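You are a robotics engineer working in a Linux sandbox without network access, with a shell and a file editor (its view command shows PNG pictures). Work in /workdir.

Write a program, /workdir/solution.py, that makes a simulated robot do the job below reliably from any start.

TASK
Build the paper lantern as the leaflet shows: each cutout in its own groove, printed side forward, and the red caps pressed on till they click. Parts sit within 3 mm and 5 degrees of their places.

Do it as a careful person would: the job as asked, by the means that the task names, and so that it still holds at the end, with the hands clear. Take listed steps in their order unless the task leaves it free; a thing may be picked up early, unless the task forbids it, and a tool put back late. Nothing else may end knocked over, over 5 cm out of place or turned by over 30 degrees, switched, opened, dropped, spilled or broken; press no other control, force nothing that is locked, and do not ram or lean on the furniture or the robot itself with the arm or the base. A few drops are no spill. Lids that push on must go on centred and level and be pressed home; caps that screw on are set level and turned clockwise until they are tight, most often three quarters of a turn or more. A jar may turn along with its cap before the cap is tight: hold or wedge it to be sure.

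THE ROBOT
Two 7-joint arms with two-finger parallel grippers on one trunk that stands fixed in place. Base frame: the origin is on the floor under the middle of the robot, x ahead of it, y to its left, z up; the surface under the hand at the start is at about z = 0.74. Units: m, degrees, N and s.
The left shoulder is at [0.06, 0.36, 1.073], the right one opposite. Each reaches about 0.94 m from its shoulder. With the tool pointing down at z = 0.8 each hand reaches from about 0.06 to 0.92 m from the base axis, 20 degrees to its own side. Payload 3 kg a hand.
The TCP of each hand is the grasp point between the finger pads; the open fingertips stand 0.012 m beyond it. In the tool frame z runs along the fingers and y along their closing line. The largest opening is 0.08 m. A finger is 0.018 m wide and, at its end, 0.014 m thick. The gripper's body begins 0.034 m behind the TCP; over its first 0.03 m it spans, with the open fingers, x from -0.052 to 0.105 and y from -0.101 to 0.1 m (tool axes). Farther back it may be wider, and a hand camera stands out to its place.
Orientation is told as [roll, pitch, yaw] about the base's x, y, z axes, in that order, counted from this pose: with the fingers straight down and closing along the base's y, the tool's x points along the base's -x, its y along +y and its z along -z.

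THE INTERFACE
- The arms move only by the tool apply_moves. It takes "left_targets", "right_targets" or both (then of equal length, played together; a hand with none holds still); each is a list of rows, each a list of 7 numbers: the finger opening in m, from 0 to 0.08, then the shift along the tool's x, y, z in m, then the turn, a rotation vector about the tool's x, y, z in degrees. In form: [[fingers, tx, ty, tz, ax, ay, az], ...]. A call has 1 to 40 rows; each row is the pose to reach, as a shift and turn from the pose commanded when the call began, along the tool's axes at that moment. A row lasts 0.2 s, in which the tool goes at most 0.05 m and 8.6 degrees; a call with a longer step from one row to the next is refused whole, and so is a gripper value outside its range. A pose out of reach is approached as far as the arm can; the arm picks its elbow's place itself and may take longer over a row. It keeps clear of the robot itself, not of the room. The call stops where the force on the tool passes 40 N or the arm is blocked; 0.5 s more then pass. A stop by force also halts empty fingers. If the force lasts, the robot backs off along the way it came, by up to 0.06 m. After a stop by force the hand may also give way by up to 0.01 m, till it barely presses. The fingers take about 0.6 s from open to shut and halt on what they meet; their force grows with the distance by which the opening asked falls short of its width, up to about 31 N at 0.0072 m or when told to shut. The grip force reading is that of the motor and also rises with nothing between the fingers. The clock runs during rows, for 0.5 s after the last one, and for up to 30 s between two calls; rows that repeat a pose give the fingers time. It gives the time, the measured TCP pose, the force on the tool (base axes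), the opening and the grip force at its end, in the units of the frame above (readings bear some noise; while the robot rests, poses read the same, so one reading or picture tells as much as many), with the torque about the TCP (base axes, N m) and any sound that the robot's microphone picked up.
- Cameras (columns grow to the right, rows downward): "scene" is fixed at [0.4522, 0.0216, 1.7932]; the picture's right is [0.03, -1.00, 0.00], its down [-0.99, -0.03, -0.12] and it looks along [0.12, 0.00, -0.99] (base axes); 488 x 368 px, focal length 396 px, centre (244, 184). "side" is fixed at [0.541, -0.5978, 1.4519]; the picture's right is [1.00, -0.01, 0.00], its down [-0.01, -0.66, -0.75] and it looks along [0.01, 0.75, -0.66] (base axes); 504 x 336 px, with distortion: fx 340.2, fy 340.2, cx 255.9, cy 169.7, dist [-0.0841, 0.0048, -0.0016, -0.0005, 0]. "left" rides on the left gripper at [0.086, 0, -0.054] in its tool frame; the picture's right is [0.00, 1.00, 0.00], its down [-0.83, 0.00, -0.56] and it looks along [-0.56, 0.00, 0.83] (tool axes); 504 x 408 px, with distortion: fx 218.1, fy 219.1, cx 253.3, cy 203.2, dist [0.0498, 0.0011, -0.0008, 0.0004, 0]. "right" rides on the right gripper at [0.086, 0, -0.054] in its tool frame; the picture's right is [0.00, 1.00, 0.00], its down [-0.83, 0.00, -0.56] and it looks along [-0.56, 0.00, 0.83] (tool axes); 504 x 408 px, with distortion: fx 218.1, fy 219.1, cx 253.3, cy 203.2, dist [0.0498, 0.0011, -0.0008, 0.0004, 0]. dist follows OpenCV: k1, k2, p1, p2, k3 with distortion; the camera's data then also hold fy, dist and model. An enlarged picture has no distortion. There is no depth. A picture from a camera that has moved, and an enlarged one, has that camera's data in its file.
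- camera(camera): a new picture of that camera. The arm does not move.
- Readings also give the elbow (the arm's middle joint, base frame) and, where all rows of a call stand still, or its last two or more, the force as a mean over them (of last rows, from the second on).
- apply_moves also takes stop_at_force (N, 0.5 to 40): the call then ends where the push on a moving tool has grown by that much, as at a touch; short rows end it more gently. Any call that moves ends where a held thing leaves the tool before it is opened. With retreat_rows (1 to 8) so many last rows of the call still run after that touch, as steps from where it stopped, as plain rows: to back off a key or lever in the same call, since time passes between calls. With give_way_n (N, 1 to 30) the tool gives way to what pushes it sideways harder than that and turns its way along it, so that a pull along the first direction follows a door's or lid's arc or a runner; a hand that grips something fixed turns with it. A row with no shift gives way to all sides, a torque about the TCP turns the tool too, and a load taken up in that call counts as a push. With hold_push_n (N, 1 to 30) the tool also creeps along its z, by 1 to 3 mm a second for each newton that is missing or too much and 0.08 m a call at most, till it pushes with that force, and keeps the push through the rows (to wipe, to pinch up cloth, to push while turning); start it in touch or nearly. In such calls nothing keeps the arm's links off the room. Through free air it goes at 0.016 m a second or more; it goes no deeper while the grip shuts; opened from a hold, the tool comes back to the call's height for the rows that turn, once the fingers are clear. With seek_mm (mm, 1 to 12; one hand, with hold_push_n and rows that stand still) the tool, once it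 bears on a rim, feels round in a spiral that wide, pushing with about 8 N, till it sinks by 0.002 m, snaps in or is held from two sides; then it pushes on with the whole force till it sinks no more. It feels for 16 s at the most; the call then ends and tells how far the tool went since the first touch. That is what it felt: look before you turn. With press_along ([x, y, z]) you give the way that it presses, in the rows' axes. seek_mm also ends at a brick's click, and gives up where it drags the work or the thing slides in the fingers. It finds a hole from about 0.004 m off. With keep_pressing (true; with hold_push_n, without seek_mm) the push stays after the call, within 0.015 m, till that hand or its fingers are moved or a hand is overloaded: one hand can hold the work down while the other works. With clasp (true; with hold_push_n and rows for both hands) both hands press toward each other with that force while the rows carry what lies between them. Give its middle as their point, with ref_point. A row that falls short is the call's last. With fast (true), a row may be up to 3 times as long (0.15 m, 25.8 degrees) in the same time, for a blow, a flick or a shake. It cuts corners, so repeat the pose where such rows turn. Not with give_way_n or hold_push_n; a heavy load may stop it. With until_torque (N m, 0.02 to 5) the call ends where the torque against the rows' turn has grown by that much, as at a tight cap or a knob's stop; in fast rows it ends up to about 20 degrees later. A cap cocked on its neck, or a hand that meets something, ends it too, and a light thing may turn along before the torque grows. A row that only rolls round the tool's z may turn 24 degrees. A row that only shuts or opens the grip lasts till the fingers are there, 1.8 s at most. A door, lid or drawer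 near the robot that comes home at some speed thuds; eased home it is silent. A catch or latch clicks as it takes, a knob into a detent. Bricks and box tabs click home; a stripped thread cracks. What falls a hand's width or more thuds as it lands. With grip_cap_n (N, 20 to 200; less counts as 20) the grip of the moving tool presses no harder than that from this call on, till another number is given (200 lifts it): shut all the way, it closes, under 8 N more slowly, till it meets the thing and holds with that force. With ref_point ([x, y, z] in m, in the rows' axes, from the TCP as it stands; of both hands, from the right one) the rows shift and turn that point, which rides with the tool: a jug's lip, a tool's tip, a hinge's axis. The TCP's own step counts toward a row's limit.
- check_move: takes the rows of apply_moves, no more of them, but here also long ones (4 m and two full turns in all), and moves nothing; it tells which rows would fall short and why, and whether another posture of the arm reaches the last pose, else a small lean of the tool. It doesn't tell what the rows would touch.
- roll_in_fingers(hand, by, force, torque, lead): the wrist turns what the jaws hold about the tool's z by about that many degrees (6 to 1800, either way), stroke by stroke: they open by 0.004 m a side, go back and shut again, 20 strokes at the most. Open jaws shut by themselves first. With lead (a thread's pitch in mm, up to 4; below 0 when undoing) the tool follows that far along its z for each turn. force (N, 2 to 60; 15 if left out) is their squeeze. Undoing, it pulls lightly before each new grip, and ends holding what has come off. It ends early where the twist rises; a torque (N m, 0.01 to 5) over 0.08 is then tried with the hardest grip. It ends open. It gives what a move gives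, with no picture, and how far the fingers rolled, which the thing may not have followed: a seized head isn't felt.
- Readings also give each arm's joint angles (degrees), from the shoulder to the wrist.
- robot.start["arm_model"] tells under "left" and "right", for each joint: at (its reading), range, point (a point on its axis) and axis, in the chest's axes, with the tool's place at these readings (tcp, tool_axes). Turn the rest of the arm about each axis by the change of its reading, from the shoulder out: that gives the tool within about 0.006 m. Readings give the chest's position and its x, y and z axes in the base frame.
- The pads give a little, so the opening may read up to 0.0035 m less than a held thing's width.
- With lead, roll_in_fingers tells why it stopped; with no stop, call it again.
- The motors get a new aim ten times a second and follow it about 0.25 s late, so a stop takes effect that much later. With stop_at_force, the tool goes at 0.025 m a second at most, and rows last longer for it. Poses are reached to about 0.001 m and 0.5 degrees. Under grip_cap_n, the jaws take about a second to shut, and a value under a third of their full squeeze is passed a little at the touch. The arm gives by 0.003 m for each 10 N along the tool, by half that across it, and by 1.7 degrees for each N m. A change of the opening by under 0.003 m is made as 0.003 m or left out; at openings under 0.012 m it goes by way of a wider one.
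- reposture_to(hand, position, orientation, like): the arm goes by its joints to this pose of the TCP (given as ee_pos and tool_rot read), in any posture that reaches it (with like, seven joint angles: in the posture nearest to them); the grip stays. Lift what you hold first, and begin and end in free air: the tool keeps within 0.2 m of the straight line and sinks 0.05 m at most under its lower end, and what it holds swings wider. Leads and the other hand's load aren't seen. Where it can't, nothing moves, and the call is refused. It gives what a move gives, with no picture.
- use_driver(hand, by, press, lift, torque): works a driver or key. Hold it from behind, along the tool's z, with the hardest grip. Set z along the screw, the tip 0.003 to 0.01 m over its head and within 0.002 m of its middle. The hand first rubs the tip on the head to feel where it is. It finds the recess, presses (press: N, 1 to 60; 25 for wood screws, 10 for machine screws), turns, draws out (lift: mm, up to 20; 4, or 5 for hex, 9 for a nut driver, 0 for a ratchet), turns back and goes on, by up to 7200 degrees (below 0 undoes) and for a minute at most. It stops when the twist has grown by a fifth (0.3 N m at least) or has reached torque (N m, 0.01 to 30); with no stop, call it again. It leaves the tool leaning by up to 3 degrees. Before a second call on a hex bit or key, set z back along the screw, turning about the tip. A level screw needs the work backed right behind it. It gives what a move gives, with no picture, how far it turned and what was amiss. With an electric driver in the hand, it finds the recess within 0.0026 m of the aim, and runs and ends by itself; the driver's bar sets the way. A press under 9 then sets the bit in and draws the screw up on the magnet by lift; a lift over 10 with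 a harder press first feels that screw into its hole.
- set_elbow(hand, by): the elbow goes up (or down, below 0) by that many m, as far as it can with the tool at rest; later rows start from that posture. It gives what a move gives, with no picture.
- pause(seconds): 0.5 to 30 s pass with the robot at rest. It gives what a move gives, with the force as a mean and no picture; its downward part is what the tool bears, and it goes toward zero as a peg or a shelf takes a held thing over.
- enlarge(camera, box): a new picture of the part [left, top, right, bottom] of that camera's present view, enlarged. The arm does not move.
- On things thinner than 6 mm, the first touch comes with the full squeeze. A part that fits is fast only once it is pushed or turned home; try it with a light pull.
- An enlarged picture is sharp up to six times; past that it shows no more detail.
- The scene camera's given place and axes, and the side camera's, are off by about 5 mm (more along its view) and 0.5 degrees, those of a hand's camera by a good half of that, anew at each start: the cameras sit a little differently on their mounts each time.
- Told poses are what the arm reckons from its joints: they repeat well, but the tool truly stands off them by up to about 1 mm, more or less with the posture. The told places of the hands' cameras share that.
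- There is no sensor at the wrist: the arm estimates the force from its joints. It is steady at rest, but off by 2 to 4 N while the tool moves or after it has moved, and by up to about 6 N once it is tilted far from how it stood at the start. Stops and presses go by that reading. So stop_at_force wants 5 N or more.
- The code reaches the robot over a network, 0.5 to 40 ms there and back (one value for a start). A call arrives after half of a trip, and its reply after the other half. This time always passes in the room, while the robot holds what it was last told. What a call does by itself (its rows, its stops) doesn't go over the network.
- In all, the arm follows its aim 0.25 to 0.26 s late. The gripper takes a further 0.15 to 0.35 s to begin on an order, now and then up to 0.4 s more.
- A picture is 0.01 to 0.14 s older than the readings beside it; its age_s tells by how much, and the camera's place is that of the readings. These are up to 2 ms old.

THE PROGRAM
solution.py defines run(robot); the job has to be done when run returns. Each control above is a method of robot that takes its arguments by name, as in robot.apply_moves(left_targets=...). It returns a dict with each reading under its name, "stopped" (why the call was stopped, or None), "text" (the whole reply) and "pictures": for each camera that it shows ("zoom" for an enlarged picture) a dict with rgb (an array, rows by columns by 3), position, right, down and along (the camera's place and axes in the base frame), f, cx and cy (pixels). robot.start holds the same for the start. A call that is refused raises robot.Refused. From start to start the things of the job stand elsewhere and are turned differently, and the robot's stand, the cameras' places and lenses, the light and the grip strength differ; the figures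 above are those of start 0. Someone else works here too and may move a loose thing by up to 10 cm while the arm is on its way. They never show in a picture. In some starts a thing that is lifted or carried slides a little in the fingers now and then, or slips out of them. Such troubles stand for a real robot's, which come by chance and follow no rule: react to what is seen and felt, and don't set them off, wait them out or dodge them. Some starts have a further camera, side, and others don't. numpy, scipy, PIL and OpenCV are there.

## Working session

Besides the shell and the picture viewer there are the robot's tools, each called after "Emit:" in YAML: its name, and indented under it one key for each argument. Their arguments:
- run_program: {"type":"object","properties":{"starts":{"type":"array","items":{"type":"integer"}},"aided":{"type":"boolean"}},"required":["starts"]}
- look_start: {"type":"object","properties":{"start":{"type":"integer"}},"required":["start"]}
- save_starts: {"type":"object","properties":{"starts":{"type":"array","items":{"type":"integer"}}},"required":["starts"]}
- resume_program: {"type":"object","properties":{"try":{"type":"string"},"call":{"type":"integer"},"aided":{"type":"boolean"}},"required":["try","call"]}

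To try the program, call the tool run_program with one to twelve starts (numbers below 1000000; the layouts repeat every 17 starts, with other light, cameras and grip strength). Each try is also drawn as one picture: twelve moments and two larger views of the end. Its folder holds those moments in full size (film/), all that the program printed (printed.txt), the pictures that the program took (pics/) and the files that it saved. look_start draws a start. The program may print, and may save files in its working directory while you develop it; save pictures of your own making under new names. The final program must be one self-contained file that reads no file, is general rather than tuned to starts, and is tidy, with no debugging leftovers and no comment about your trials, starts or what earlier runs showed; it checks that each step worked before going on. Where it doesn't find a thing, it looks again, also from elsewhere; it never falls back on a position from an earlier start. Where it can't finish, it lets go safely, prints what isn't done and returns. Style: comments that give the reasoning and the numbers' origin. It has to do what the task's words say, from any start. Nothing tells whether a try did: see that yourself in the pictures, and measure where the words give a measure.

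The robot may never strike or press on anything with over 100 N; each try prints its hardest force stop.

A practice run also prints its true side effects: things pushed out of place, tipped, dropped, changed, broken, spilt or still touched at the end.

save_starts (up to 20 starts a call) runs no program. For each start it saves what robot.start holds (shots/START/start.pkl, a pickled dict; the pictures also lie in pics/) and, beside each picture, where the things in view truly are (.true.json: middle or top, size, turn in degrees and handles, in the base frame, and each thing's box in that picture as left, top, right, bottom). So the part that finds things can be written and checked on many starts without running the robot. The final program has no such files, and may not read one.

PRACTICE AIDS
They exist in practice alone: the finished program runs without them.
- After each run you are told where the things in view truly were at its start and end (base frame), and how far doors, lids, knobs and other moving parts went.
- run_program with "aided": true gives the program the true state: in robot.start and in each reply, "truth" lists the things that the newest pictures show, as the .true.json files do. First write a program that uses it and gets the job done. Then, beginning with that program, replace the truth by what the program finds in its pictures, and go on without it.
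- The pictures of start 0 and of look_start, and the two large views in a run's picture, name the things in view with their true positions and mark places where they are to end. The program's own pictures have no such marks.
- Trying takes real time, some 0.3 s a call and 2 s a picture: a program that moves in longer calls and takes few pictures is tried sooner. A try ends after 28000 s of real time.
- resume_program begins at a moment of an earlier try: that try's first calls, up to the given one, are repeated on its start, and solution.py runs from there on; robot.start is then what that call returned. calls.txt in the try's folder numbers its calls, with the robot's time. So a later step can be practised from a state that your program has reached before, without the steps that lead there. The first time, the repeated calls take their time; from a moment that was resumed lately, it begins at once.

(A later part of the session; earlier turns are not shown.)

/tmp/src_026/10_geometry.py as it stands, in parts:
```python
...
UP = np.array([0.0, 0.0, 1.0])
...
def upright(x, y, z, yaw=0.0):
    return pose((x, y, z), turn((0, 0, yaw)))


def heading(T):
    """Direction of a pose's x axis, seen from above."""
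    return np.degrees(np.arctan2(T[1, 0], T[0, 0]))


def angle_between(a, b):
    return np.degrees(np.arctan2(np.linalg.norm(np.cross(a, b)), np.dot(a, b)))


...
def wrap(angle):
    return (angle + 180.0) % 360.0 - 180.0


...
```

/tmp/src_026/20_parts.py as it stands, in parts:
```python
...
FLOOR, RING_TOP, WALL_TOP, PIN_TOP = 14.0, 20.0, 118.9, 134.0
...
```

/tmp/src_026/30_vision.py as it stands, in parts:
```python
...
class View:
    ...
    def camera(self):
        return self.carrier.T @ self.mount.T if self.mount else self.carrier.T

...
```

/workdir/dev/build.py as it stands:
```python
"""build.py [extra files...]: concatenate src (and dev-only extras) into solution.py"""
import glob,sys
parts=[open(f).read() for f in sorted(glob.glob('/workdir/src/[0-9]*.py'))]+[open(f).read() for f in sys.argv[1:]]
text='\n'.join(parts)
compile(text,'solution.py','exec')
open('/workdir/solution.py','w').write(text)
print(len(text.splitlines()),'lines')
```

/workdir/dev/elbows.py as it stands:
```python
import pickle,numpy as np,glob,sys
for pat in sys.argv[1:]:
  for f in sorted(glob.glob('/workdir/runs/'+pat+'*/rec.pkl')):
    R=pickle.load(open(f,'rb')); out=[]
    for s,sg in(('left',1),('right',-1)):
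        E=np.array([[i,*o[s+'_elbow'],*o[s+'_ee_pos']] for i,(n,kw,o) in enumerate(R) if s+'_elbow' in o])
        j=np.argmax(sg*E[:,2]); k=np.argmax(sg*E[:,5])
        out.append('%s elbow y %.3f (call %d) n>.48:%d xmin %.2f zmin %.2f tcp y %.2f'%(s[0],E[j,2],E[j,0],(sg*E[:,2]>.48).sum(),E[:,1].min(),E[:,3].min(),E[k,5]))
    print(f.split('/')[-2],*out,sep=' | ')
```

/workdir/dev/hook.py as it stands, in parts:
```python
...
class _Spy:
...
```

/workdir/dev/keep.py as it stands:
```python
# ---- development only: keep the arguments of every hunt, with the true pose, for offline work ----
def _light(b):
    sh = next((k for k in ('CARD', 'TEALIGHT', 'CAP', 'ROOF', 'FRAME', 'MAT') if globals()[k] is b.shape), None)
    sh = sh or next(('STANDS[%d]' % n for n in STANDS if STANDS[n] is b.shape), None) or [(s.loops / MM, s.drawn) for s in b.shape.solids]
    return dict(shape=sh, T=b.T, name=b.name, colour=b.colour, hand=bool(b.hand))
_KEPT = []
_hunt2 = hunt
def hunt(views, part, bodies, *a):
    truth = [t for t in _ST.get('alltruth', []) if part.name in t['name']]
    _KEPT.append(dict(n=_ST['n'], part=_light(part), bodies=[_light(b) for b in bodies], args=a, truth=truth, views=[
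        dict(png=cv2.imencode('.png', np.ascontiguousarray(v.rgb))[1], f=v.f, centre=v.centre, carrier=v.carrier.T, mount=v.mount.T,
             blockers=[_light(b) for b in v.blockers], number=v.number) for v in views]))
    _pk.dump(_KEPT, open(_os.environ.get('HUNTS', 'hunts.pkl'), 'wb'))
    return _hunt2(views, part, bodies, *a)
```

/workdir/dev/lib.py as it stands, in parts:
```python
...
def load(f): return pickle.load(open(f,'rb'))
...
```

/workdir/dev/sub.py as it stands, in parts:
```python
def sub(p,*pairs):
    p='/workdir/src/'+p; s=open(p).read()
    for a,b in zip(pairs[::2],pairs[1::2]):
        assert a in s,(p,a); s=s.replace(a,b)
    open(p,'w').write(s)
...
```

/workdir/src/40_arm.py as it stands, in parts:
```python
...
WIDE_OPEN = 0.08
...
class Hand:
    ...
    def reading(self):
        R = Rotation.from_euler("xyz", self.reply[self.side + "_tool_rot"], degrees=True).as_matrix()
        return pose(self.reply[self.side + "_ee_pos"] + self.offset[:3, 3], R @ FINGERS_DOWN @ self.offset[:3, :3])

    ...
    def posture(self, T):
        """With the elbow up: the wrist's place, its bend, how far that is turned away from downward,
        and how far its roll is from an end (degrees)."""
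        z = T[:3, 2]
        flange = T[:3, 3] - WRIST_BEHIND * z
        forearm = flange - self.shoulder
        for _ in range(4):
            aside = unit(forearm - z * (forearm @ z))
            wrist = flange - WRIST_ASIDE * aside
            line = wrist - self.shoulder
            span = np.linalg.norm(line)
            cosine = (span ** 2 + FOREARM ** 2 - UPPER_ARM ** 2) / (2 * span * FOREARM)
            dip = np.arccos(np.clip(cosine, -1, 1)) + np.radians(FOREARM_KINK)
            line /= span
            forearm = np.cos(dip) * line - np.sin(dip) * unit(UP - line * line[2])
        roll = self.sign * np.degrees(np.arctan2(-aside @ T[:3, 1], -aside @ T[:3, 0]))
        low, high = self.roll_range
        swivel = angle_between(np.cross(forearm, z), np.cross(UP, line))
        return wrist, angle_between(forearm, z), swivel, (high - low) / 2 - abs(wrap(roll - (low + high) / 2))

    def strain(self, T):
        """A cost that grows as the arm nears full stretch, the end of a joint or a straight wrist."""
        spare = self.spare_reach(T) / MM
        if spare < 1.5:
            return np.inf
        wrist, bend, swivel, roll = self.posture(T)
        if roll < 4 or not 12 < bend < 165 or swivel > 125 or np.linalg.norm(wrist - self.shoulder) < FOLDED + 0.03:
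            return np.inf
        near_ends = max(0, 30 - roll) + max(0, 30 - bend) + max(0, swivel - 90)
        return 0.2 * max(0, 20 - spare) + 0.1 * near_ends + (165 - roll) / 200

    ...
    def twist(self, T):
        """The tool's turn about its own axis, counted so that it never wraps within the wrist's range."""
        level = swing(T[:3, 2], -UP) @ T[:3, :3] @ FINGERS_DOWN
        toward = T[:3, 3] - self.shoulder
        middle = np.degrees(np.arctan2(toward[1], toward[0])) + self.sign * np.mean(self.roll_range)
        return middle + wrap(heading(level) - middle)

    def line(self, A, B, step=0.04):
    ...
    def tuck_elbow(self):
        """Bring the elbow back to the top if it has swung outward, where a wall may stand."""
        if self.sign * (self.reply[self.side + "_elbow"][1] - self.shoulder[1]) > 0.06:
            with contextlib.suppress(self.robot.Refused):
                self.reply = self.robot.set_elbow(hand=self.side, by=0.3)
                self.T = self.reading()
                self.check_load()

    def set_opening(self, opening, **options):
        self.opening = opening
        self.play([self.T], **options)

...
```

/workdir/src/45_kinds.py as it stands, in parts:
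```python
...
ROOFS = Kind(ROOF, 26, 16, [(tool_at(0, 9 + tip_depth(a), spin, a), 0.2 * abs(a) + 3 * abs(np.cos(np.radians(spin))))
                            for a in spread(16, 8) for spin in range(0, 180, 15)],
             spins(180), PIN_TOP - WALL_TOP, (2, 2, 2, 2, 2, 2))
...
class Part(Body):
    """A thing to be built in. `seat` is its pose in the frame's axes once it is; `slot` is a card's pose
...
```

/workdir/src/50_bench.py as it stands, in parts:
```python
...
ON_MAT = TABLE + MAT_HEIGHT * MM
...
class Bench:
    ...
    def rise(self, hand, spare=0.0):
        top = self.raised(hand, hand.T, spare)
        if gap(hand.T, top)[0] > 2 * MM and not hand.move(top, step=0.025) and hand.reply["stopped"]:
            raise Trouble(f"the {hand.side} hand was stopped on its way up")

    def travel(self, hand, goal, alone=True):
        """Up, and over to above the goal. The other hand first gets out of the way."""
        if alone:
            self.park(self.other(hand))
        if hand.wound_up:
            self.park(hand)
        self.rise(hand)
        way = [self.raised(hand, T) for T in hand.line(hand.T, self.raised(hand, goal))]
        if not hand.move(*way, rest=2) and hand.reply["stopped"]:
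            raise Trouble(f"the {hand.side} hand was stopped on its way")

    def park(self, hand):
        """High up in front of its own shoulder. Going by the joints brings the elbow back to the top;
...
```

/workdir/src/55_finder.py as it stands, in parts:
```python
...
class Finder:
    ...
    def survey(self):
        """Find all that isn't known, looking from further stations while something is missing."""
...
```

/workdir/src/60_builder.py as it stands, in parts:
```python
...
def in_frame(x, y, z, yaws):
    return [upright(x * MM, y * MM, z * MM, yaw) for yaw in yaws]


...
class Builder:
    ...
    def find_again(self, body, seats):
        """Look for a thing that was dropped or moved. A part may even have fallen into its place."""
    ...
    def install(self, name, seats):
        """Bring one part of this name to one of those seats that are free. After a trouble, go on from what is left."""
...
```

```bash
cd /workdir; python dev/build.py; python - <<'E'
exec(open('/workdir/dev/lib.py').read())
import pickle
class Rb: pass
R=pickle.load(open('runs/028_start11/rec.pkl','rb')); rb=Rb(); rb.start=dict(R[0][2]); rb.start['pictures']={k:{**p,'rgb':cv2.imdecode(p['rgb'],1)} for k,p in rb.start['pictures'].items()}
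h=Hand(rb,'left')
for i,(n,kw,o) in enumerate(R[1:26],1):
    if 'left_targets' in kw or kw.get('hand')=='left':
        h.reply=o; T=h.reading(); print(i,n[:5],np.round(T[:3,3],2),'tilt %.0f twist %.0f'%(angle_between(T[:3,2],-UP),h.twist(T)),np.round(h.posture(T)[1:]),np.round(o['left_elbow'],2),np.round(o['left_joint angles']).astype(int))
E
grep "out of reach" runs/028_start1*/log.txt | cut -c1-330
```

```text
2170 lines
1 repos [0.35 0.41 1.1 ] tilt 0 twist 0 [ 73.   0. 129.] [-0.13  0.35  1.34] [ -4 -50  -5 156  -4  73  -6]
3 apply [0.35 0.37 1.1 ] tilt 5 twist -24 [ 74.   5. 151.] [-0.12  0.39  1.34] [  5 -49  -9 156  -2  73 -24]
4 apply [0.36 0.34 1.1 ] tilt 10 twist -48 [ 72.  10. 156.] [-0.11  0.43  1.34] [ 15 -49 -14 156   0  71 -43]
5 set_e [0.36 0.34 1.1 ] tilt 10 twist -48 [ 72.  10. 156.] [-0.12  0.39  1.35] [  6 -48  -6 156   6  72 -48]
6 apply [0.37 0.3  1.1 ] tilt 15 twist -73 [ 71.  15. 133.] [-0.1   0.42  1.35] [ 16 -47 -11 155   7  69 -68]
7 set_e [0.37 0.3  1.1 ] tilt 15 twist -73 [ 71.  16. 133.] [-0.1   0.42  1.35] [ 16 -47 -11 155   7  69 -68]
8 apply [0.37 0.26 1.1 ] tilt 19 twist -97 [ 68.  20. 111.] [-0.08  0.45  1.35] [ 25 -46 -15 155   8  65 -87]
9 set_e [0.37 0.26 1.1 ] tilt 19 twist -97 [ 68.  21. 111.] [-0.09  0.41  1.36] [ 16 -44  -7 155  16  66 -93]
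10 apply [0.38 0.22 1.1 ] tilt 24 twist -122 [64. 26. 88.] [-0.07  0.44  1.36] [  25  -43  -11  155   18   61 -113]
11 set_e [0.38 0.22 1.1 ] tilt 24 twist -121 [64. 26. 88.] [-0.07  0.44  1.36] [  25  -43  -11  155   18   61 -113]
12 apply [0.38 0.19 1.1 ] tilt 29 twist -146 [60. 33. 63.] [-0.05  0.46  1.36] [  35  -41  -17  155   20   55 -136]
13 set_e [0.39 0.19 1.1 ] tilt 29 twist -146 [60. 33. 63.] [-0.06  0.43  1.37] [  26  -40   -8  155   27   57 -141]
14 apply [0.39 0.15 1.1 ] tilt 34 twist -170 [56. 39. 38.] [-0.03  0.45  1.37] [  36  -37  -13  154   30   51 -163]
15 set_e [0.39 0.15 1.1 ] tilt 34 twist -170 [56. 39. 38.] [-0.03  0.45  1.37] [  36  -37  -13  154   30   51 -163]
16 apply [0.4  0.11 1.1 ] tilt 39 twist -195 [52. 46. 12.] [-0.    0.45  1.38] [  45  -34  -18  153   35   45 -189]
17 set_e [0.4  0.11 1.1 ] tilt 39 twist -195 [52. 46. 12.] [-0.02  0.41  1.38] [  28  -32   -2  152   45   51 -196]
18 apply [0.4  0.08 1.1 ] tilt 44 twist -220 [ 47.  54. -16.] [0.05 0.49 1.37] [  66  -34  -34  153   31   35 -209]
19 set_e [0.4  0.08 1.1 ] tilt 44 twist -219 [ 47.  55. -16.] [0.05 0.49 1.37] [  66  -34  -33  153   32   35 -209]
20 apply [0.41 0.04 1.1 ] tilt 49 twist -243 [44. 63. 13.] [0.15 0.55 1.32] [  96  -46  -61  152   -1   22 -209]
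21 set_e [0.41 0.04 1.1 ] tilt 49 twist -243 [44. 63. 13.] [0.15 0.55 1.32] [  96  -46  -60  152   -1   22 -209]
22 apply [0.41 0.01 1.1 ] tilt 52 twist -262 [43. 70. 36.] [0.21 0.57 1.27] [ 109  -55  -72  150  -26   19 -210]
23 set_e [0.41 0.01 1.1 ] tilt 52 twist -262 [43. 70. 36.] [0.21 0.57 1.27] [ 109  -55  -72  150  -25   19 -210]
24 apply [0.41 0.01 1.1 ] tilt 53 twist -262 [43. 71. 36.] [0.22 0.57 1.27] [ 109  -56  -73  150  -28   19 -208]
25 set_e [0.41 0.01 1.1 ] tilt 53 twist -262 [43. 70. 36.] [0.22 0.57 1.27] [ 109  -56  -73  150  -28   19 -208]
runs/028_start11/log.txt:  5   9.2     set_e l 1 [0.0 0.0 0.0 0.0] {'hand': 'left', 'by': 0.3} -> [362.3 335.8 1103.0] F [1.0 0.5 -0.1] w 80.1 g 0 left hand out of reach, approached as far as the arm can: row 1
runs/028_start11/log.txt:  7  11.4     set_e l 1 [0.0 0.0 0.0 0.0] {'hand': 'left', 'by': 0.3} -> [367.1 299.0 1102.5] F [0.3 0.6 -0.7] w 80.1 g 0 left hand out of reach, approached as far as the arm can: row 1
runs/028_start11/log.txt:  9  13.7     set_e l 1 [0.0 0.0 0.0 0.0] {'hand': 'left', 'by': 0.3} -> [374.5 261.0 1102.8] F [1.0 0.2 1.2] w 80.1 g 0 left hand out of reach, approached as far as the arm can: row 1
runs/028_start11/log.txt: 11  15.9     set_e l 1 [0.0 0.0 0.0 0.0] {'hand': 'left', 'by': 0.3} -> [379.6 224.8 1102.1] F [0.1 1.1 1.4] w 80.1 g 0 left hand out of reach, approached as far as the arm can: row 1
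runs/028_start11/log.txt: 13  18.2     set_e l 1 [0.0 0.0 0.0 0.0] {'hand': 'left', 'by': 0.3} -> [386.4 187.4 1102.8] F [-0.2 0.1 3.8] w 80.1 g 0 left hand out of reach, approached as far as the arm can: row 1
runs/028_start11/log.txt: 15  20.4     set_e l 1 [0.0 0.0 0.0 0.0] {'hand': 'left', 'by': 0.3} -> [392.1 150.7 1102.9] F [1.7 0.5 1.8] w 80.1 g 0 left hand out of reach, approached as far as the arm can: row 1
runs/028_start11/log.txt: 17  22.9     set_e l 1 [0.0 0.0 0.0 0.0] {'hand': 'left', 'by': 0.3} -> [398.2 112.6 1102.7] F [2.1 0.8 0.9] w 80.1 g 0 left hand out of reach, approached as far as the arm can: row 1
runs/028_start11/log.txt: 19  25.1     set_e l 1 [0.0 0.0 0.0 0.0] {'hand': 'left', 'by': 0.3} -> [404.2 76.6 1102.4] F [-1.1 -0.8 2.0] w 80.1 g 0 left hand out of reach, approached as far as the arm can: row 1
runs/028_start11/log.txt: 21  27.4     set_e l 1 [0.0 0.0 0.0 0.0] {'hand': 'left', 'by': 0.3} -> [410.7 38.5 1102.8] F [-1.1 -0.2 -0.4] w 80.1 g 0 left hand out of reach, approached as far as the arm can: row 1
runs/028_start11/log.txt: 23  29.5     set_e l 1 [0.0 0.0 0.0 0.0] {'hand': 'left', 'by': 0.3} -> [415.1 11.2 1101.7] F [0.2 -0.4 2.2] w 80.1 g 0 left hand out of reach, approached as far as the arm can: row 1
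runs/028_start11/log.txt: 25  31.1     set_e l 1 [0.0 0.0 0.0 0.0] {'hand': 'left', 'by': 0.3} -> [414.8 11.1 1102.8] F [0.4 0.5 3.7] w 80.1 g 0 left hand out of reach, approached as far as the arm can: row 1
runs/028_start11/log.txt: 29  36.1     set_e r 1 [0.0 0.0 0.0 0.0] {'hand': 'right', 'by': 0.3} -> [443.9 -248.2 1104.4] F [-1.8 -1.2 -1.2] w 80.1 g 0 right hand out of reach, approached as far as the arm can: row 1
runs/028_start11/log.txt: 41  61.0     set_e r 1 [0.0 0.0 0.0 0.0] {'hand': 'right', 'by': 0.3} -> [381.3 -304.7 1103.6] F [-1.9 -0.7 -0.8] w 80.1 g 0 right hand out of reach, approached as far as the arm can: row 1
runs/028_start11/log.txt: 43  63.4     set_e r 1 [0.0 0.0 0.0 0.0] {'hand': 'right', 'by': 0.3} -> [397.4 -251.8 1102.0] F [-1.4 -1.4 -1.1] w 80.1 g 0 right hand out of reach, approached as far as the arm can: row 1
runs/028_start11/log.txt: 45  65.5     set_e r 1 [0.0 0.0 0.0 0.0] {'hand': 'right', 'by': 0.3} -> [414.1 -198.9 1103.1] F [-1.2 1.1 -0.7] w 80.1 g 0 right hand out of reach, approached as far as the arm can: row 1
runs/028_start11/log.txt: 47  67.7     set_e r 1 [0.0 0.0 0.0 0.0] {'hand': 'right', 'by': 0.3} -> [428.9 -146.5 1101.9] F [-1.2 -1.0 0.3] w 80.1 g 0 right hand out of reach, approached as far as the arm can: row 1
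runs/028_start11/log.txt: 49  69.8     set_e r 1 [0.0 0.0 0.0 0.0] {'hand': 'right', 'by': 0.3} -> [445.6 -94.0 1102.7] F [-2.2 -2.4 0.2] w 80.1 g 0 right hand out of reach, approached as far as the arm can: row 1
runs/028_start11/log.txt: 55  77.6     set_e l 1 [0.0 0.0 0.0 0.0] {'hand': 'left', 'by': 0.3} -> [421.2 257.2 1116.7] F [0.9 -0.5 2.2] w 80.1 g 0 left hand out of reach, approached as far as the arm can: row 1
runs/028_start11/log.txt: 67 101.7     set_e l 1 [0.0 0.0 0.0 0.0] {'hand': 'left', 'by': 0.3} -> [380.6 330.3 1098.5] F [-0.9 -0.9 1.6] w 80.1 g 0 left hand out of reach, approached as far as the arm can: row 1
runs/028_start11/log.txt: 70 105.2     set_e l 1 [0.0 0.0 0.0 0.0] {'hand': 'left', 'by': 0.3} -> [411.8 251.7 1093.4] F [0.9 -0.4 0.5] w 80.1 g 0 left hand out of reach, approached as far as the arm can: row 1
runs/028_start11/log.txt: 72 107.3     set_e l 1 [0.0 0.0 0.0 0.0] {'hand': 'left', 'by': 0.3} -> [428.1 211.3 1090.8] F [1.0 -0.7 0.4] w 80.1 g 0 left hand out of reach, approached as far as the arm can: row 1
runs/028_start11/log.txt: 74 109.6     set_e l 1 [0.0 0.0 0.0 0.0] {'hand': 'left', 'by': 0.3} -> [443.0 170.2 1088.7] F [1.7 -0.1 2.7] w 80.1 g 0 left hand out of reach, approached as far as the arm can: row 1
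runs/028_start11/log.txt: 76 112.1     set_e l 1 [0.0 0.0 0.0 0.0] {'hand': 'left', 'by': 0.3} -> [458.8 131.6 1085.6] F [0.9 0.1 1.5] w 80.1 g 0 left hand out of reach, approached as far as the arm can: row 1
runs/028_start11/log.txt: 79 115.9     set_e l 1 [0.0 0.0 0.0 0.0] {'hand': 'left', 'by': 0.3} -> [490.2 51.6 1080.9] F [0.6 3.0 2.2] w 80.1 g 0 left hand out of reach, approached as far as the arm can: row 1
runs/028_start11/log.txt: 81 118.0     set_e l 1 [0.0 0.0 0.0 0.0] {'hand': 'left', 'by': 0.3} -> [497.5 31.4 1079.8] F [-0.3 1.1 1.4] w 80.1 g 0 left hand out of reach, approached as far as the arm can: row 1
runs/028_start11/log.txt: 85 123.0     set_e r 1 [0.0 0.0 0.0 0.0] {'hand': 'right', 'by': 0.3} -> [401.9 -236.8 1156.0] F [-3.6 0.7 -1.3] w 80.1 g 0 right hand out of reach, approached as far as the arm can: row 1
runs/028_start11/log.txt: 87 125.4     set_e r 1 [0.0 0.0 0.0 0.0] {'hand': 'right', 'by': 0.3} -> [414.3 -194.0 1169.8] F [-4.5 -0.4 -1.5] w 80.1 g 0 right hand out of reach, approached as far as the arm can: row 1
runs/028_start11/log.txt:104 153.8     set_e l 1 [0.0 0.0 0.0 0.0] {'hand': 'left', 'by': 0.3} -> [381.3 287.7 1119.9] F [-1.3 -0.3 1.5] w 80.1 g 0 left hand out of reach, approached as far as the arm can: row 1
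runs/028_start11/log.txt:107 157.6     set_e l 1 [0.0 0.0 0.0 0.0] {'hand': 'left', 'by': 0.3} -> [408.5 180.1 1133.8] F [-0.5 1.1 2.5] w 80.1 g 0 left hand out of reach, approached as far as the arm can: row 1
runs/028_start11/log.txt:124 183.9     set_e r 1 [0.0 0.0 0.0 0.0] {'hand': 'right', 'by': 0.3} -> [350.9 -306.0 1137.6] F [-2.3 -0.4 1.2] w 80.1 g 0 right hand out of reach, approached as far as the arm can: row 1
runs/028_start11/log.txt:126 186.3     set_e r 1 [0.0 0.0 0.0 0.0] {'hand': 'right', 'by': 0.3} -> [352.0 -254.6 1154.9] F [-1.3 -0.5 0.7] w 80.1 g 0 right hand out of reach, approached as far as the arm can: row 1
runs/028_start11/log.txt:128 188.6     set_e r 1 [0.0 0.0 0.0 0.0] {'hand': 'right', 'by': 0.3} -> [352.4 -202.9 1171.0] F [-2.1 -1.4 1.0] w 80.1 g 0 right hand out of reach, approached as far as the arm can: row 1
runs/028_start11/log.txt:130 190.7     set_e r 1 [0.0 0.0 0.0 0.0] {'hand': 'right', 'by': 0.3} -> [352.9 -150.9 1189.4] F [-1.5 -0.4 -1.9] w 80.1 g 0 right hand out of reach, approached as far as the arm can: row 1
runs/028_start11/log.txt:132 192.4     set_e r 1 [0.0 0.0 0.0 0.0] {'hand': 'right', 'by': 0.3} -> [352.9 -150.9 1189.4] F [-1.5 -0.4 -1.9] w 80.1 g 0 right hand out of reach, approached as far as the arm can: row 1
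runs/028_start11/log.txt:134 194.8     set_e r 1 [0.0 0.0 0.0 0.0] {'hand': 'right', 'by': 0.3} -> [396.4 -138.1 1176.4] F [-1.6 -1.0 -0.9] w 80.1 g 0 right hand out of reach, approached as far as the arm can: row 1
runs/028_start11/log.txt:136 197.3     set_e r 1 [0.0 0.0 0.0 0.0] {'hand': 'right', 'by': 0.3} -> [439.8 -126.5 1164.5] F [-2.9 -1.3 0.1] w 80.1 g 0 right hand out of reach, approached as far as the arm can: row 1
runs/028_start11/log.txt:150 222.2     set_e l 1 [0.0 0.0 0.0 0.0] {'hand': 'left', 'by': 0.3} -> [351.8 317.5 1129.3] F [0.2 0.5 0.4] w 80.1 g 0 left hand out of reach, approached as far as the arm can: row 1
runs/028_start11/log.txt:152 224.4     set_e l 1 [0.0 0.0 0.0 0.0] {'hand': 'left', 'by': 0.3} -> [351.7 271.0 1142.1] F [-0.8 3.7 1.4] w 80.1 g 0 left hand out of reach, approached as far as the arm can: row 1
runs/028_start11/log.txt:154 226.6     set_e l 1 [0.0 0.0 0.0 0.0] {'hand': 'left', 'by': 0.3} -> [352.6 225.0 1155.7] F [-2.4 3.2 0.2] w 80.1 g 0 left hand out of reach, approached as far as the arm can: row 1
runs/028_start11/log.txt:156 228.7     set_e l 1 [0.0 0.0 0.0 0.0] {'hand': 'left', 'by': 0.3} -> [353.6 178.7 1169.2] F [-1.1 6.2 -0.1] w 80.1 g 0 left hand out of reach, approached as far as the arm can: row 1
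runs/028_start11/log.txt:158 230.7     set_e l 1 [0.0 0.0 0.0 0.0] {'hand': 'left', 'by': 0.3} -> [354.3 167.0 1171.8] F [-2.0 3.4 -0.3] w 80.1 g 0 left hand out of reach, approached as far as the arm can: row 1
runs/028_start11/log.txt:160 232.8     set_e l 1 [0.0 0.0 0.0 0.0] {'hand': 'left', 'by': 0.3} -> [397.1 152.7 1161.8] F [-1.4 2.7 1.7] w 80.1 g 0 left hand out of reach, approached as far as the arm can: row 1
runs/028_start11/log.txt:162 235.0     set_e l 1 [0.0 0.0 0.0 0.0] {'hand': 'left', 'by': 0.3} -> [440.8 139.5 1150.7] F [0.8 1.4 2.5] w 80.1 g 0 left hand out of reach, approached as far as the arm can: row 1
runs/028_start11/log.txt:164 236.9     set_e l 1 [0.0 0.0 0.0 0.0] {'hand': 'left', 'by': 0.3} -> [451.5 136.0 1149.0] F [0.5 1.5 1.8] w 80.1 g 0 left hand out of reach, approached as far as the arm can: row 1
runs/028_start11/log.txt:194 286.2     set_e r 1 [0.0 0.0 0.0 0.0] {'hand': 'right', 'by': 0.3} -> [380.7 -287.3 1097.0] F [-3.1 -1.7 0.9] w 80.1 g 0 right hand out of reach, approached as far as the arm can: row 1
runs/028_start11/log.txt:202 296.5     set_e l 1 [0.0 0.0 0.0 0.0] {'hand': 'left', 'by': 0.3} -> [351.1 319.0 1120.2] F [0.2 3.1 2.8] w 80.1 g 0 left hand out of reach, approached as far as the arm can: row 1
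runs/028_start11/log.txt:204 298.8     set_e l 1 [0.0 0.0 0.0 0.0] {'hand': 'left', 'by': 0.3} -> [352.4 273.6 1128.2] F [0.1 -0.3 1.6] w 80.1 g 0 left hand out of reach, approached as far as the arm can: row 1
runs/028_start11/log.txt:206 301.1     apply l 4 [80.0 -23.4 -31.3 25.4]  -> [353.9 214.3 1140.6] F [-1.7 1.2 0.0] w 80.1 g 0 left hand out of reach, approached as far as the arm can: row 2 (row 2: joint 4 at its end (1 is at the shoulder)
runs/028_start12/log.txt: 10  15.4     set_e r 1 [0.0 0.0 0.0 0.0] {'hand': 'right', 'by': 0.3} -> [420.9 -256.3 1116.8] F [1.3 0.9 1.3] w 80.1 g 0 right hand out of reach, approached as far as the arm can: row 1
runs/028_start12/log.txt: 23  36.1     set_e r 1 [0.0 0.0 0.0 0.0] {'hand': 'right', 'by': 0.3} -> [428.4 -202.2 1094.5] F [2.0 0.0 0.2] w 80.1 g 0 right hand out of reach, approached as far as the arm can: row 1
runs/028_start12/log.txt: 30  45.3     set_e l 1 [0.0 0.0 0.0 0.0] {'hand': 'left', 'by': 0.3} -> [390.0 261.2 1115.4] F [-3.1 -0.6 1.7] w 80.1 g 0 left hand out of reach, approached as far as the arm can: row 1
runs/028_start12/log.txt: 42  66.6     set_e l 1 [0.0 0.0 0.0 0.0] {'hand': 'left', 'by': 0.3} -> [377.2 242.7 1101.7] F [-0.5 0.1 0.7] w 80.1 g 0 left hand out of reach, approached as far as the arm can: row 1
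runs/028_start12/log.txt: 44  68.7     set_e l 1 [0.0 0.0 0.0 0.0] {'hand': 'left', 'by': 0.3} -> [390.5 158.7 1100.7] F [-1.1 -0.3 0.9] w 80.1 g 0 left hand out of reach, approached as far as the arm can: row 1
runs/028_start12/log.txt: 46  70.8     set_e l 1 [0.0 0.0 0.0 0.0] {'hand': 'left', 'by': 0.3} -> [402.7 73.7 1100.7] F [0.0 1.8 1.6] w 80.1 g 0 left hand out of reach, approached as far as the arm can: row 1
runs/028_start12/log.txt: 68 102.8     set_e l 1 [0.0 0.0 0.0 0.0] {'hand': 'left', 'by': 0.3} -> [420.9 258.8 1117.6] F [-3.0 -0.9 2.0] w 80.1 g 0 left hand out of reach, approached as far as the arm can: row 1
runs/028_start12/log.txt:100 155.4     set_e r 1 [0.0 0.0 0.0 0.0] {'hand': 'right', 'by': 0.3} -> [380.8 -299.6 1112.4] F [0.0 0.0 1.0] w 80.1 g 0 right hand out of reach, approached as far as the arm can: row 1
runs/028_start12/log.txt:103 159.2     set_e r 1 [0.0 0.0 0.0 0.0] {'hand': 'right', 'by': 0.3} -> [412.7 -189.7 1121.8] F [1.0 0.9 1.9] w 80.1 g 0 right hand out of reach, approached as far as the arm can: row 1
runs/028_start12/log.txt:153 236.6     set_e l 1 [0.0 0.0 0.0 0.0] {'hand': 'left', 'by': 0.3} -> [350.4 319.3 1120.1] F [-1.1 -0.9 0.7] w 80.1 g 0 left hand out of reach, approached as far as the arm can: row 1
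runs/028_start12/log.txt:155 238.8     set_e l 1 [0.0 0.0 0.0 0.0] {'hand': 'left', 'by': 0.3} -> [351.6 274.9 1129.5] F [-2.1 0.1 2.0] w 80.1 g 0 left hand out of reach, approached as far as the arm can: row 1
runs/028_start12/log.txt:157 241.1     apply l 4 [80.0 -23.0 -30.9 24.8]  -> [352.5 217.6 1140.7] F [-2.6 -2.7 1.9] w 80.1 g 0 left hand out of reach, approached as far as the arm can: row 2 (row 2: joint 4 at its end (1 is at the shoulder)
```

```bash
cd /workdir; python - <<'E'
exec(open('dev/sub.py').read())
sub('40_arm.py','''        and how far its roll is from an end (degrees)."""''','''        and its roll from the middle of its range (degrees)."""''',
'''        low, high = self.roll_range
        swivel = angle_between(np.cross(forearm, z), np.cross(UP, line))
        return wrist, angle_between(forearm, z), swivel, (high - low) / 2 - abs(wrap(roll - (low + high) / 2))
''','''        swivel = angle_between(np.cross(forearm, z), np.cross(UP, line))
        return wrist, angle_between(forearm, z), swivel, wrap(roll - np.mean(self.roll_range))
''','''        wrist, bend, swivel, roll = self.posture(T)
''','''        wrist, bend, swivel, rolled = self.posture(T)
        roll = np.ptp(self.roll_range) / 2 - abs(rolled)
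''','''        middle = np.degrees(np.arctan2(toward[1], toward[0])) + self.sign * np.mean(self.roll_range)
        return middle + wrap(heading(level) - middle)
''','''        roll = np.mean(self.roll_range) + (self.posture(T)[3] if angle_between(T[:3, 2], -UP) > 30 else 0)
        about = np.degrees(np.arctan2(toward[1], toward[0])) + self.sign * roll
        return about + wrap(heading(level) - about)
''','self.shoulder[1]) > 0.06:','self.shoulder[1]) > 0.08:')
E
python dev/build.py dev/hook.py dev/x_elbow.py
```

```text
2286 lines
```

Emit:
run_program:
  starts: [11]
  aided: true

```text
start 11: the program ran to its end; ended at 275 s after 174 calls; force stops 0; side effects: none; picture: runs/029_start11/film.png
truly, at the start (base frame, m): lantern frame middle [0.545, 0.254, 0.815], turned 103.0 degrees; gate cutout middle [0.742, -0.05, 0.806], turned -90.0 degrees; fir cutout middle [0.703, 0.39, 0.806], turned -90.0 degrees; village cutout middle [0.782, -0.05, 0.806], turned -90.0 degrees; forest cutout middle [0.783, 0.39, 0.806], turned -90.0 degrees; mountain cutout middle [0.702, -0.05, 0.806], turned -90.0 degrees; star cutout middle [0.745, 0.39, 0.806], turned -90.0 degrees; diffuser sheet middle [0.823, 0.39, 0.806], turned -90.0 degrees; roof frame middle [0.56, 0.459, 0.763], turned 15.0 degrees; battery tealight middle [0.59, 0.052, 0.767], turned 167.0 degrees; battery tealight middle [0.561, -0.018, 0.767], turned 10.0 degrees; pin cap middle [0.561, -0.067, 0.758], turned 12.0 degrees; pin cap middle [0.746, -0.151, 0.758], turned 21.0 degrees; napkin middle [0.393, -0.569, 0.761], its own corners [[0.404, -0.524, 0.74], [0.447, -0.615, 0.747], [0.327, -0.682, 0.74], [0.28, -0.516, 0.74]], 35% lying open; napkin middle [0.608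, -0.582, 0.763], its own corners [[0.628, -0.554, 0.742], [0.66, -0.623, 0.76], [0.683, -0.635, 0.786], [0.515, -0.648, 0.74]], 27% lying open; card stand middle [0.763, 0.39, 0.764], turned -90.0 degrees
truly, at the end (base frame, m): lantern frame middle [0.545, 0.254, 0.815], turned 103.0 degrees; gate cutout middle [0.742, -0.05, 0.806], turned -90.0 degrees; fir cutout middle [0.703, 0.39, 0.806], turned -90.0 degrees; village cutout middle [0.782, -0.05, 0.806], turned -90.0 degrees; forest cutout middle [0.783, 0.39, 0.806], turned -90.0 degrees; mountain cutout middle [0.702, -0.05, 0.806], turned -90.0 degrees; star cutout middle [0.745, 0.39, 0.806], turned -90.0 degrees; diffuser sheet middle [0.823, 0.39, 0.806], turned -90.0 degrees; roof frame middle [0.56, 0.459, 0.763], turned 15.0 degrees; battery tealight middle [0.59, 0.052, 0.767], turned 167.0 degrees; battery tealight middle [0.561, -0.018, 0.767], turned 10.0 degrees; pin cap middle [0.561, -0.067, 0.758], turned 12.0 degrees; pin cap middle [0.746, -0.151, 0.758], turned 21.0 degrees; napkin middle [0.393, -0.569, 0.761], its own corners [[0.404, -0.524, 0.74], [0.447, -0.615, 0.747], [0.327, -0.682, 0.74], [0.28, -0.516, 0.74]], 35% lying open
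0 left cost 5.6 ['0/0 t52 r128', '0/0 t87 r0', '0/0 t52 r35'] elbows [0.36, 0.43] tucks 0 calls 19
1 right cost 7.4 ['0/0 t47 r-129', '0/0 t81 r-8', '0/0 t47 r27'] elbows [0.43, 0.47] tucks 1 calls 21
2 left cost 10.7 ['0/0 t38 r157', '0/0 t73 r10', '0/0 t38 r48'] elbows [0.36, 0.44] tucks 1 calls 19
3 right cost 3.4 ['0/0 t45 r-53', '0/1 t80 r7', '0/0 t45 r46'] elbows [0.44, 0.43] tucks 1 calls 19
4 left cost 1.2 ['0/0 t45 r127', '0/0 t55 r-51', '0/0 t45 r-51'] elbows [0.36, 0.54] tucks 6 calls 25
5 right cost 1.6 ['0/0 t53 r119', '0/0 t60 r-71', '0/0 t53 r-61'] elbows [0.49, 0.36] tucks 5 calls 24
6 left cost 6.4 ['0/0 t81 r88', '0/0 t83 r100', '0/0 t81 r96'] elbows [0.38, 0.38] tucks 0 calls 23
7 right cost 7.0 ['0/0 t76 r-89', '69/26 t79 r-101', '0/1 t76 r-79'] elbows [0.47, 0.45] tucks 2 calls 22
```

```bash
cd /workdir; python - <<'E'
exec(open('dev/sub.py').read())
sub('50_bench.py','''            self.park(hand)
        self.rise(hand)
''','''            self.park(hand)
        hand.tuck_elbow()
        self.rise(hand)
''')
E
grep -n "DROPPED roof" -A3 runs/026_start4/log.txt | cut -c1-200; sed -n '203,222p' runs/026_start4/calls.txt | cut -c1-120
cat > dev/x_roof.py <<'E'
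def run(robot):
    old = _pk.load(open('/workdir/runs/026_start4/rec.pkl', 'rb'))[0][2]
    old['pictures'] = {k: {**p, 'rgb': cv2.imdecode(p['rgb'], 1)} for k, p in old['pictures'].items()}
    s = {**old, **{k: v for k, v in robot.start.items() if k != 'pictures'}}
    s['pictures'] = {k: robot.camera(camera=k)['pictures'][k] for k in ('left', 'right')}
    robot.start = s
    b = Builder(_Spy(robot)); bench = b.bench
    for h in bench.hands: h.opening = WIDE_OPEN; h.set_opening(WIDE_OPEN)
    m = b.finder.missing
    b.finder.missing = lambda: [n for n in m() if n not in ('roof', 'tealight', 'cap')]
    try:
        b.finder.survey()
        roof = Part(ROOFS, upright(0.6, 0.25, ON_MAT), 'roof'); roof.colour = bench.frame.colour * 1.25; bench.parts.append(roof)
        roof.colour = [h for h in _pk.load(open('/workdir/runs/026_start4/hunts.pkl', 'rb')) if h['part']['name'] == 'roof'][0]['part']['colour']
        seats = in_frame(0, 0, WALL_TOP, (0, 180))
        b.find_again(roof, seats); b.install('roof', seats)
    finally:
        _pk.dump(_REC, open('rec.pkl', 'wb'))
E
python dev/build.py dev/hook.py dev/x_roof.py
```

```text
478:206 453.3 DROPPED roof row 2
479-207 453.3    truth [('roof frame', [0.495, 0.158, 0.755], -92.0, 178)]
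480-207 453.3 TROUBLE the roof slipped out of the fingers
481-207 453.3 find_again roof 
203 448.6 s apply_moves
204 450.5 s apply_moves
205 452.1 s apply_moves
206 453.3 s apply_moves
207 453.3 s camera
208 454.3 s apply_moves
209 456.0 s apply_moves
210 456.0 s enlarge
211 457.6 s apply_moves
212 457.6 s enlarge
213 461.2 s apply_moves
214 461.3 s enlarge
215 471.4 s apply_moves
216 471.4 s enlarge
217 473.6 s apply_moves
218 473.6 s enlarge
219 477.6 s apply_moves
220 477.6 s enlarge
221 489.2 s apply_moves
222 489.3 s enlarge
2283 lines
```

Emit:
resume_program:
  try: "026_start4"
  call: 209
  aided: true

```text
start 4: the program ran to its end; ended at 644 s after 108 calls; force stops 0; side effects: none; picture: runs/030_start4/film.png
truly, at the start (base frame, m): lantern frame middle [0.677, 0.064, 0.815], turned -112.0 degrees; gate cutout middle [0.785, -0.15, 0.806], turned -90.0 degrees; fir cutout middle [0.745, 0.29, 0.806], turned -90.0 degrees; village cutout middle [0.825, -0.15, 0.806], turned -90.0 degrees; forest cutout middle [0.825, 0.29, 0.806], turned -90.0 degrees; mountain cutout middle [0.745, -0.15, 0.806], turned -90.0 degrees; star cutout middle [0.787, 0.29, 0.806], turned -90.0 degrees; diffuser sheet middle [0.865, 0.29, 0.806], turned -90.0 degrees; roof frame middle [0.606, 0.298, 0.763], turned -99.0 degrees; battery tealight middle [0.567, -0.146, 0.764], turned -126.0 degrees; battery tealight middle [0.649, -0.259, 0.767], turned 94.0 degrees; pin cap middle [0.595, -0.096, 0.758], turned -115.0 degrees; pin cap middle [0.867, -0.229, 0.758], turned -80.0 degrees; project board middle [0.74, 0.07, 0.744], turned -90.0 degrees; card stand middle [0.805, 0.29, 0.764], turned -90.0 degrees; card stand middle [0.785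, -0.15, 0.764], turned -90.0 degrees
truly, at the end (base frame, m): lantern frame middle [0.677, 0.064, 0.815], turned -112.0 degrees; gate cutout middle [0.785, -0.15, 0.806], turned -90.0 degrees; fir cutout middle [0.745, 0.29, 0.806], turned -90.0 degrees; village cutout middle [0.825, -0.15, 0.806], turned -90.0 degrees; forest cutout middle [0.825, 0.29, 0.806], turned -90.0 degrees; mountain cutout middle [0.745, -0.15, 0.806], turned -90.0 degrees; star cutout middle [0.787, 0.29, 0.806], turned -90.0 degrees; diffuser sheet middle [0.865, 0.29, 0.806], turned -90.0 degrees; roof frame middle [0.651, 0.075, 0.882], turned -112.0 degrees; battery tealight middle [0.715, 0.002, 0.781], turned -156.0 degrees; battery tealight middle [0.748, 0.08, 0.781], turned 153.0 degrees; pin cap middle [0.595, -0.096, 0.758], turned -115.0 degrees; pin cap middle [0.867, -0.229, 0.758], turned -80.0 degrees; project board middle [0.74, 0.07, 0.744], turned -90.0 degrees; card stand middle [0.785, -0.15, 0.764], turned -90.0 degrees; card stand middle [0.805, 0.29, 0.764], turned -90.0 degrees
```

```bash
cd /workdir; python dev/sumry.py 030; python dev/elbows.py 030
```

```text
== 030_start4
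 48 548.7 plan roof left grasp [0.0 -33.0 -7.4] lean 160 width 29.8 odd True tool tilt 20 cpu 3.4
 56 577.9 hand_over left
030_start4 | l elbow y 0.370 (call 86) n>.48:0 xmin -0.13 zmin 1.32 tcp y 0.41 | r elbow y -0.406 (call 67) n>.48:0 xmin -0.13 zmin 1.24 tcp y -0.41
```

View /workdir/runs/030_start4/film.png

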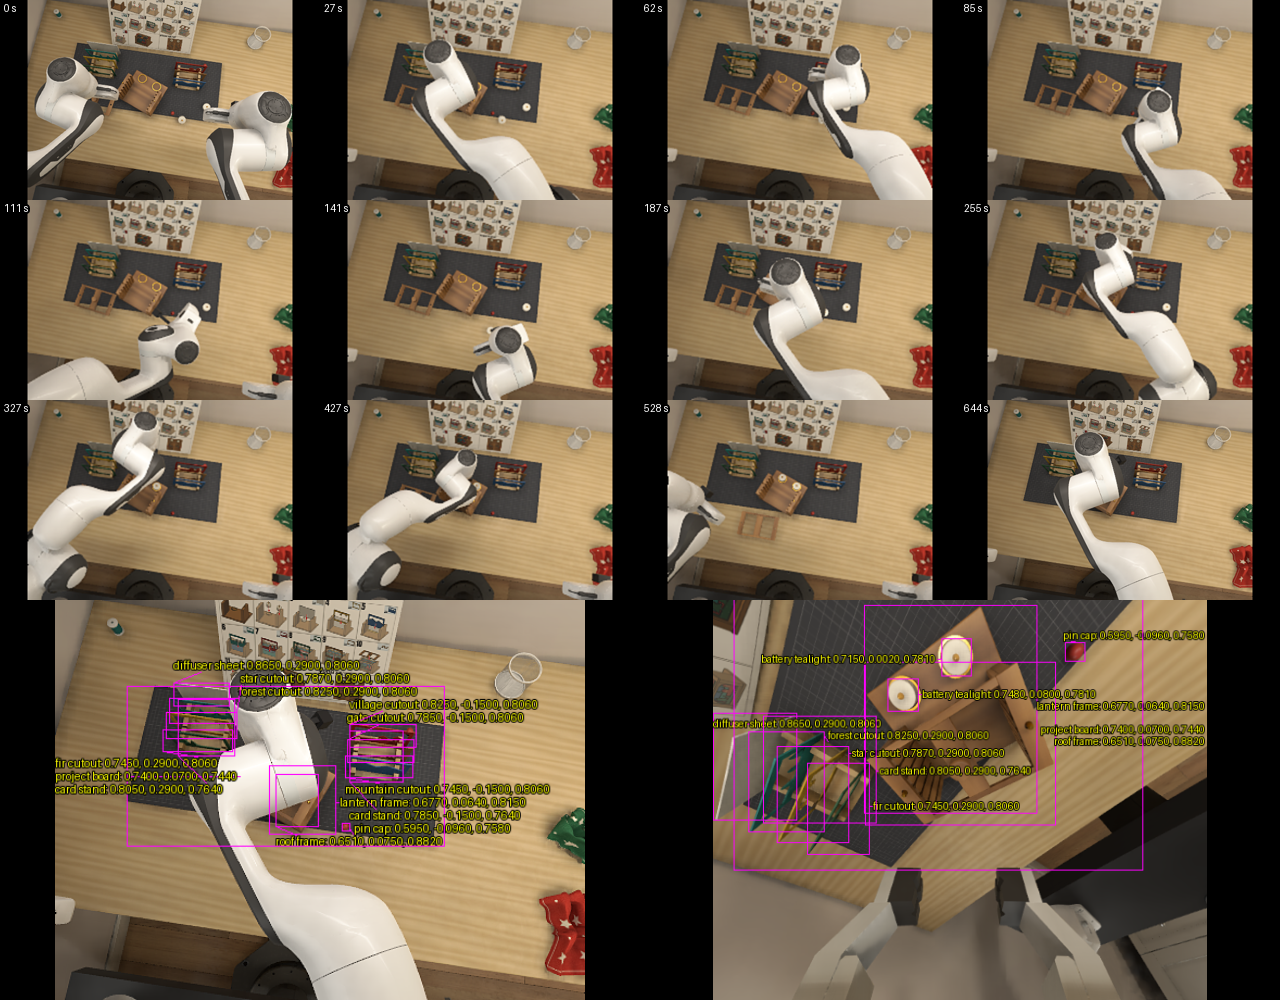

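```bash
cd /workdir; cp -r src /tmp/src_031; python dev/build.py dev/hook.py dev/keep.py
```

```text
2279 lines
```

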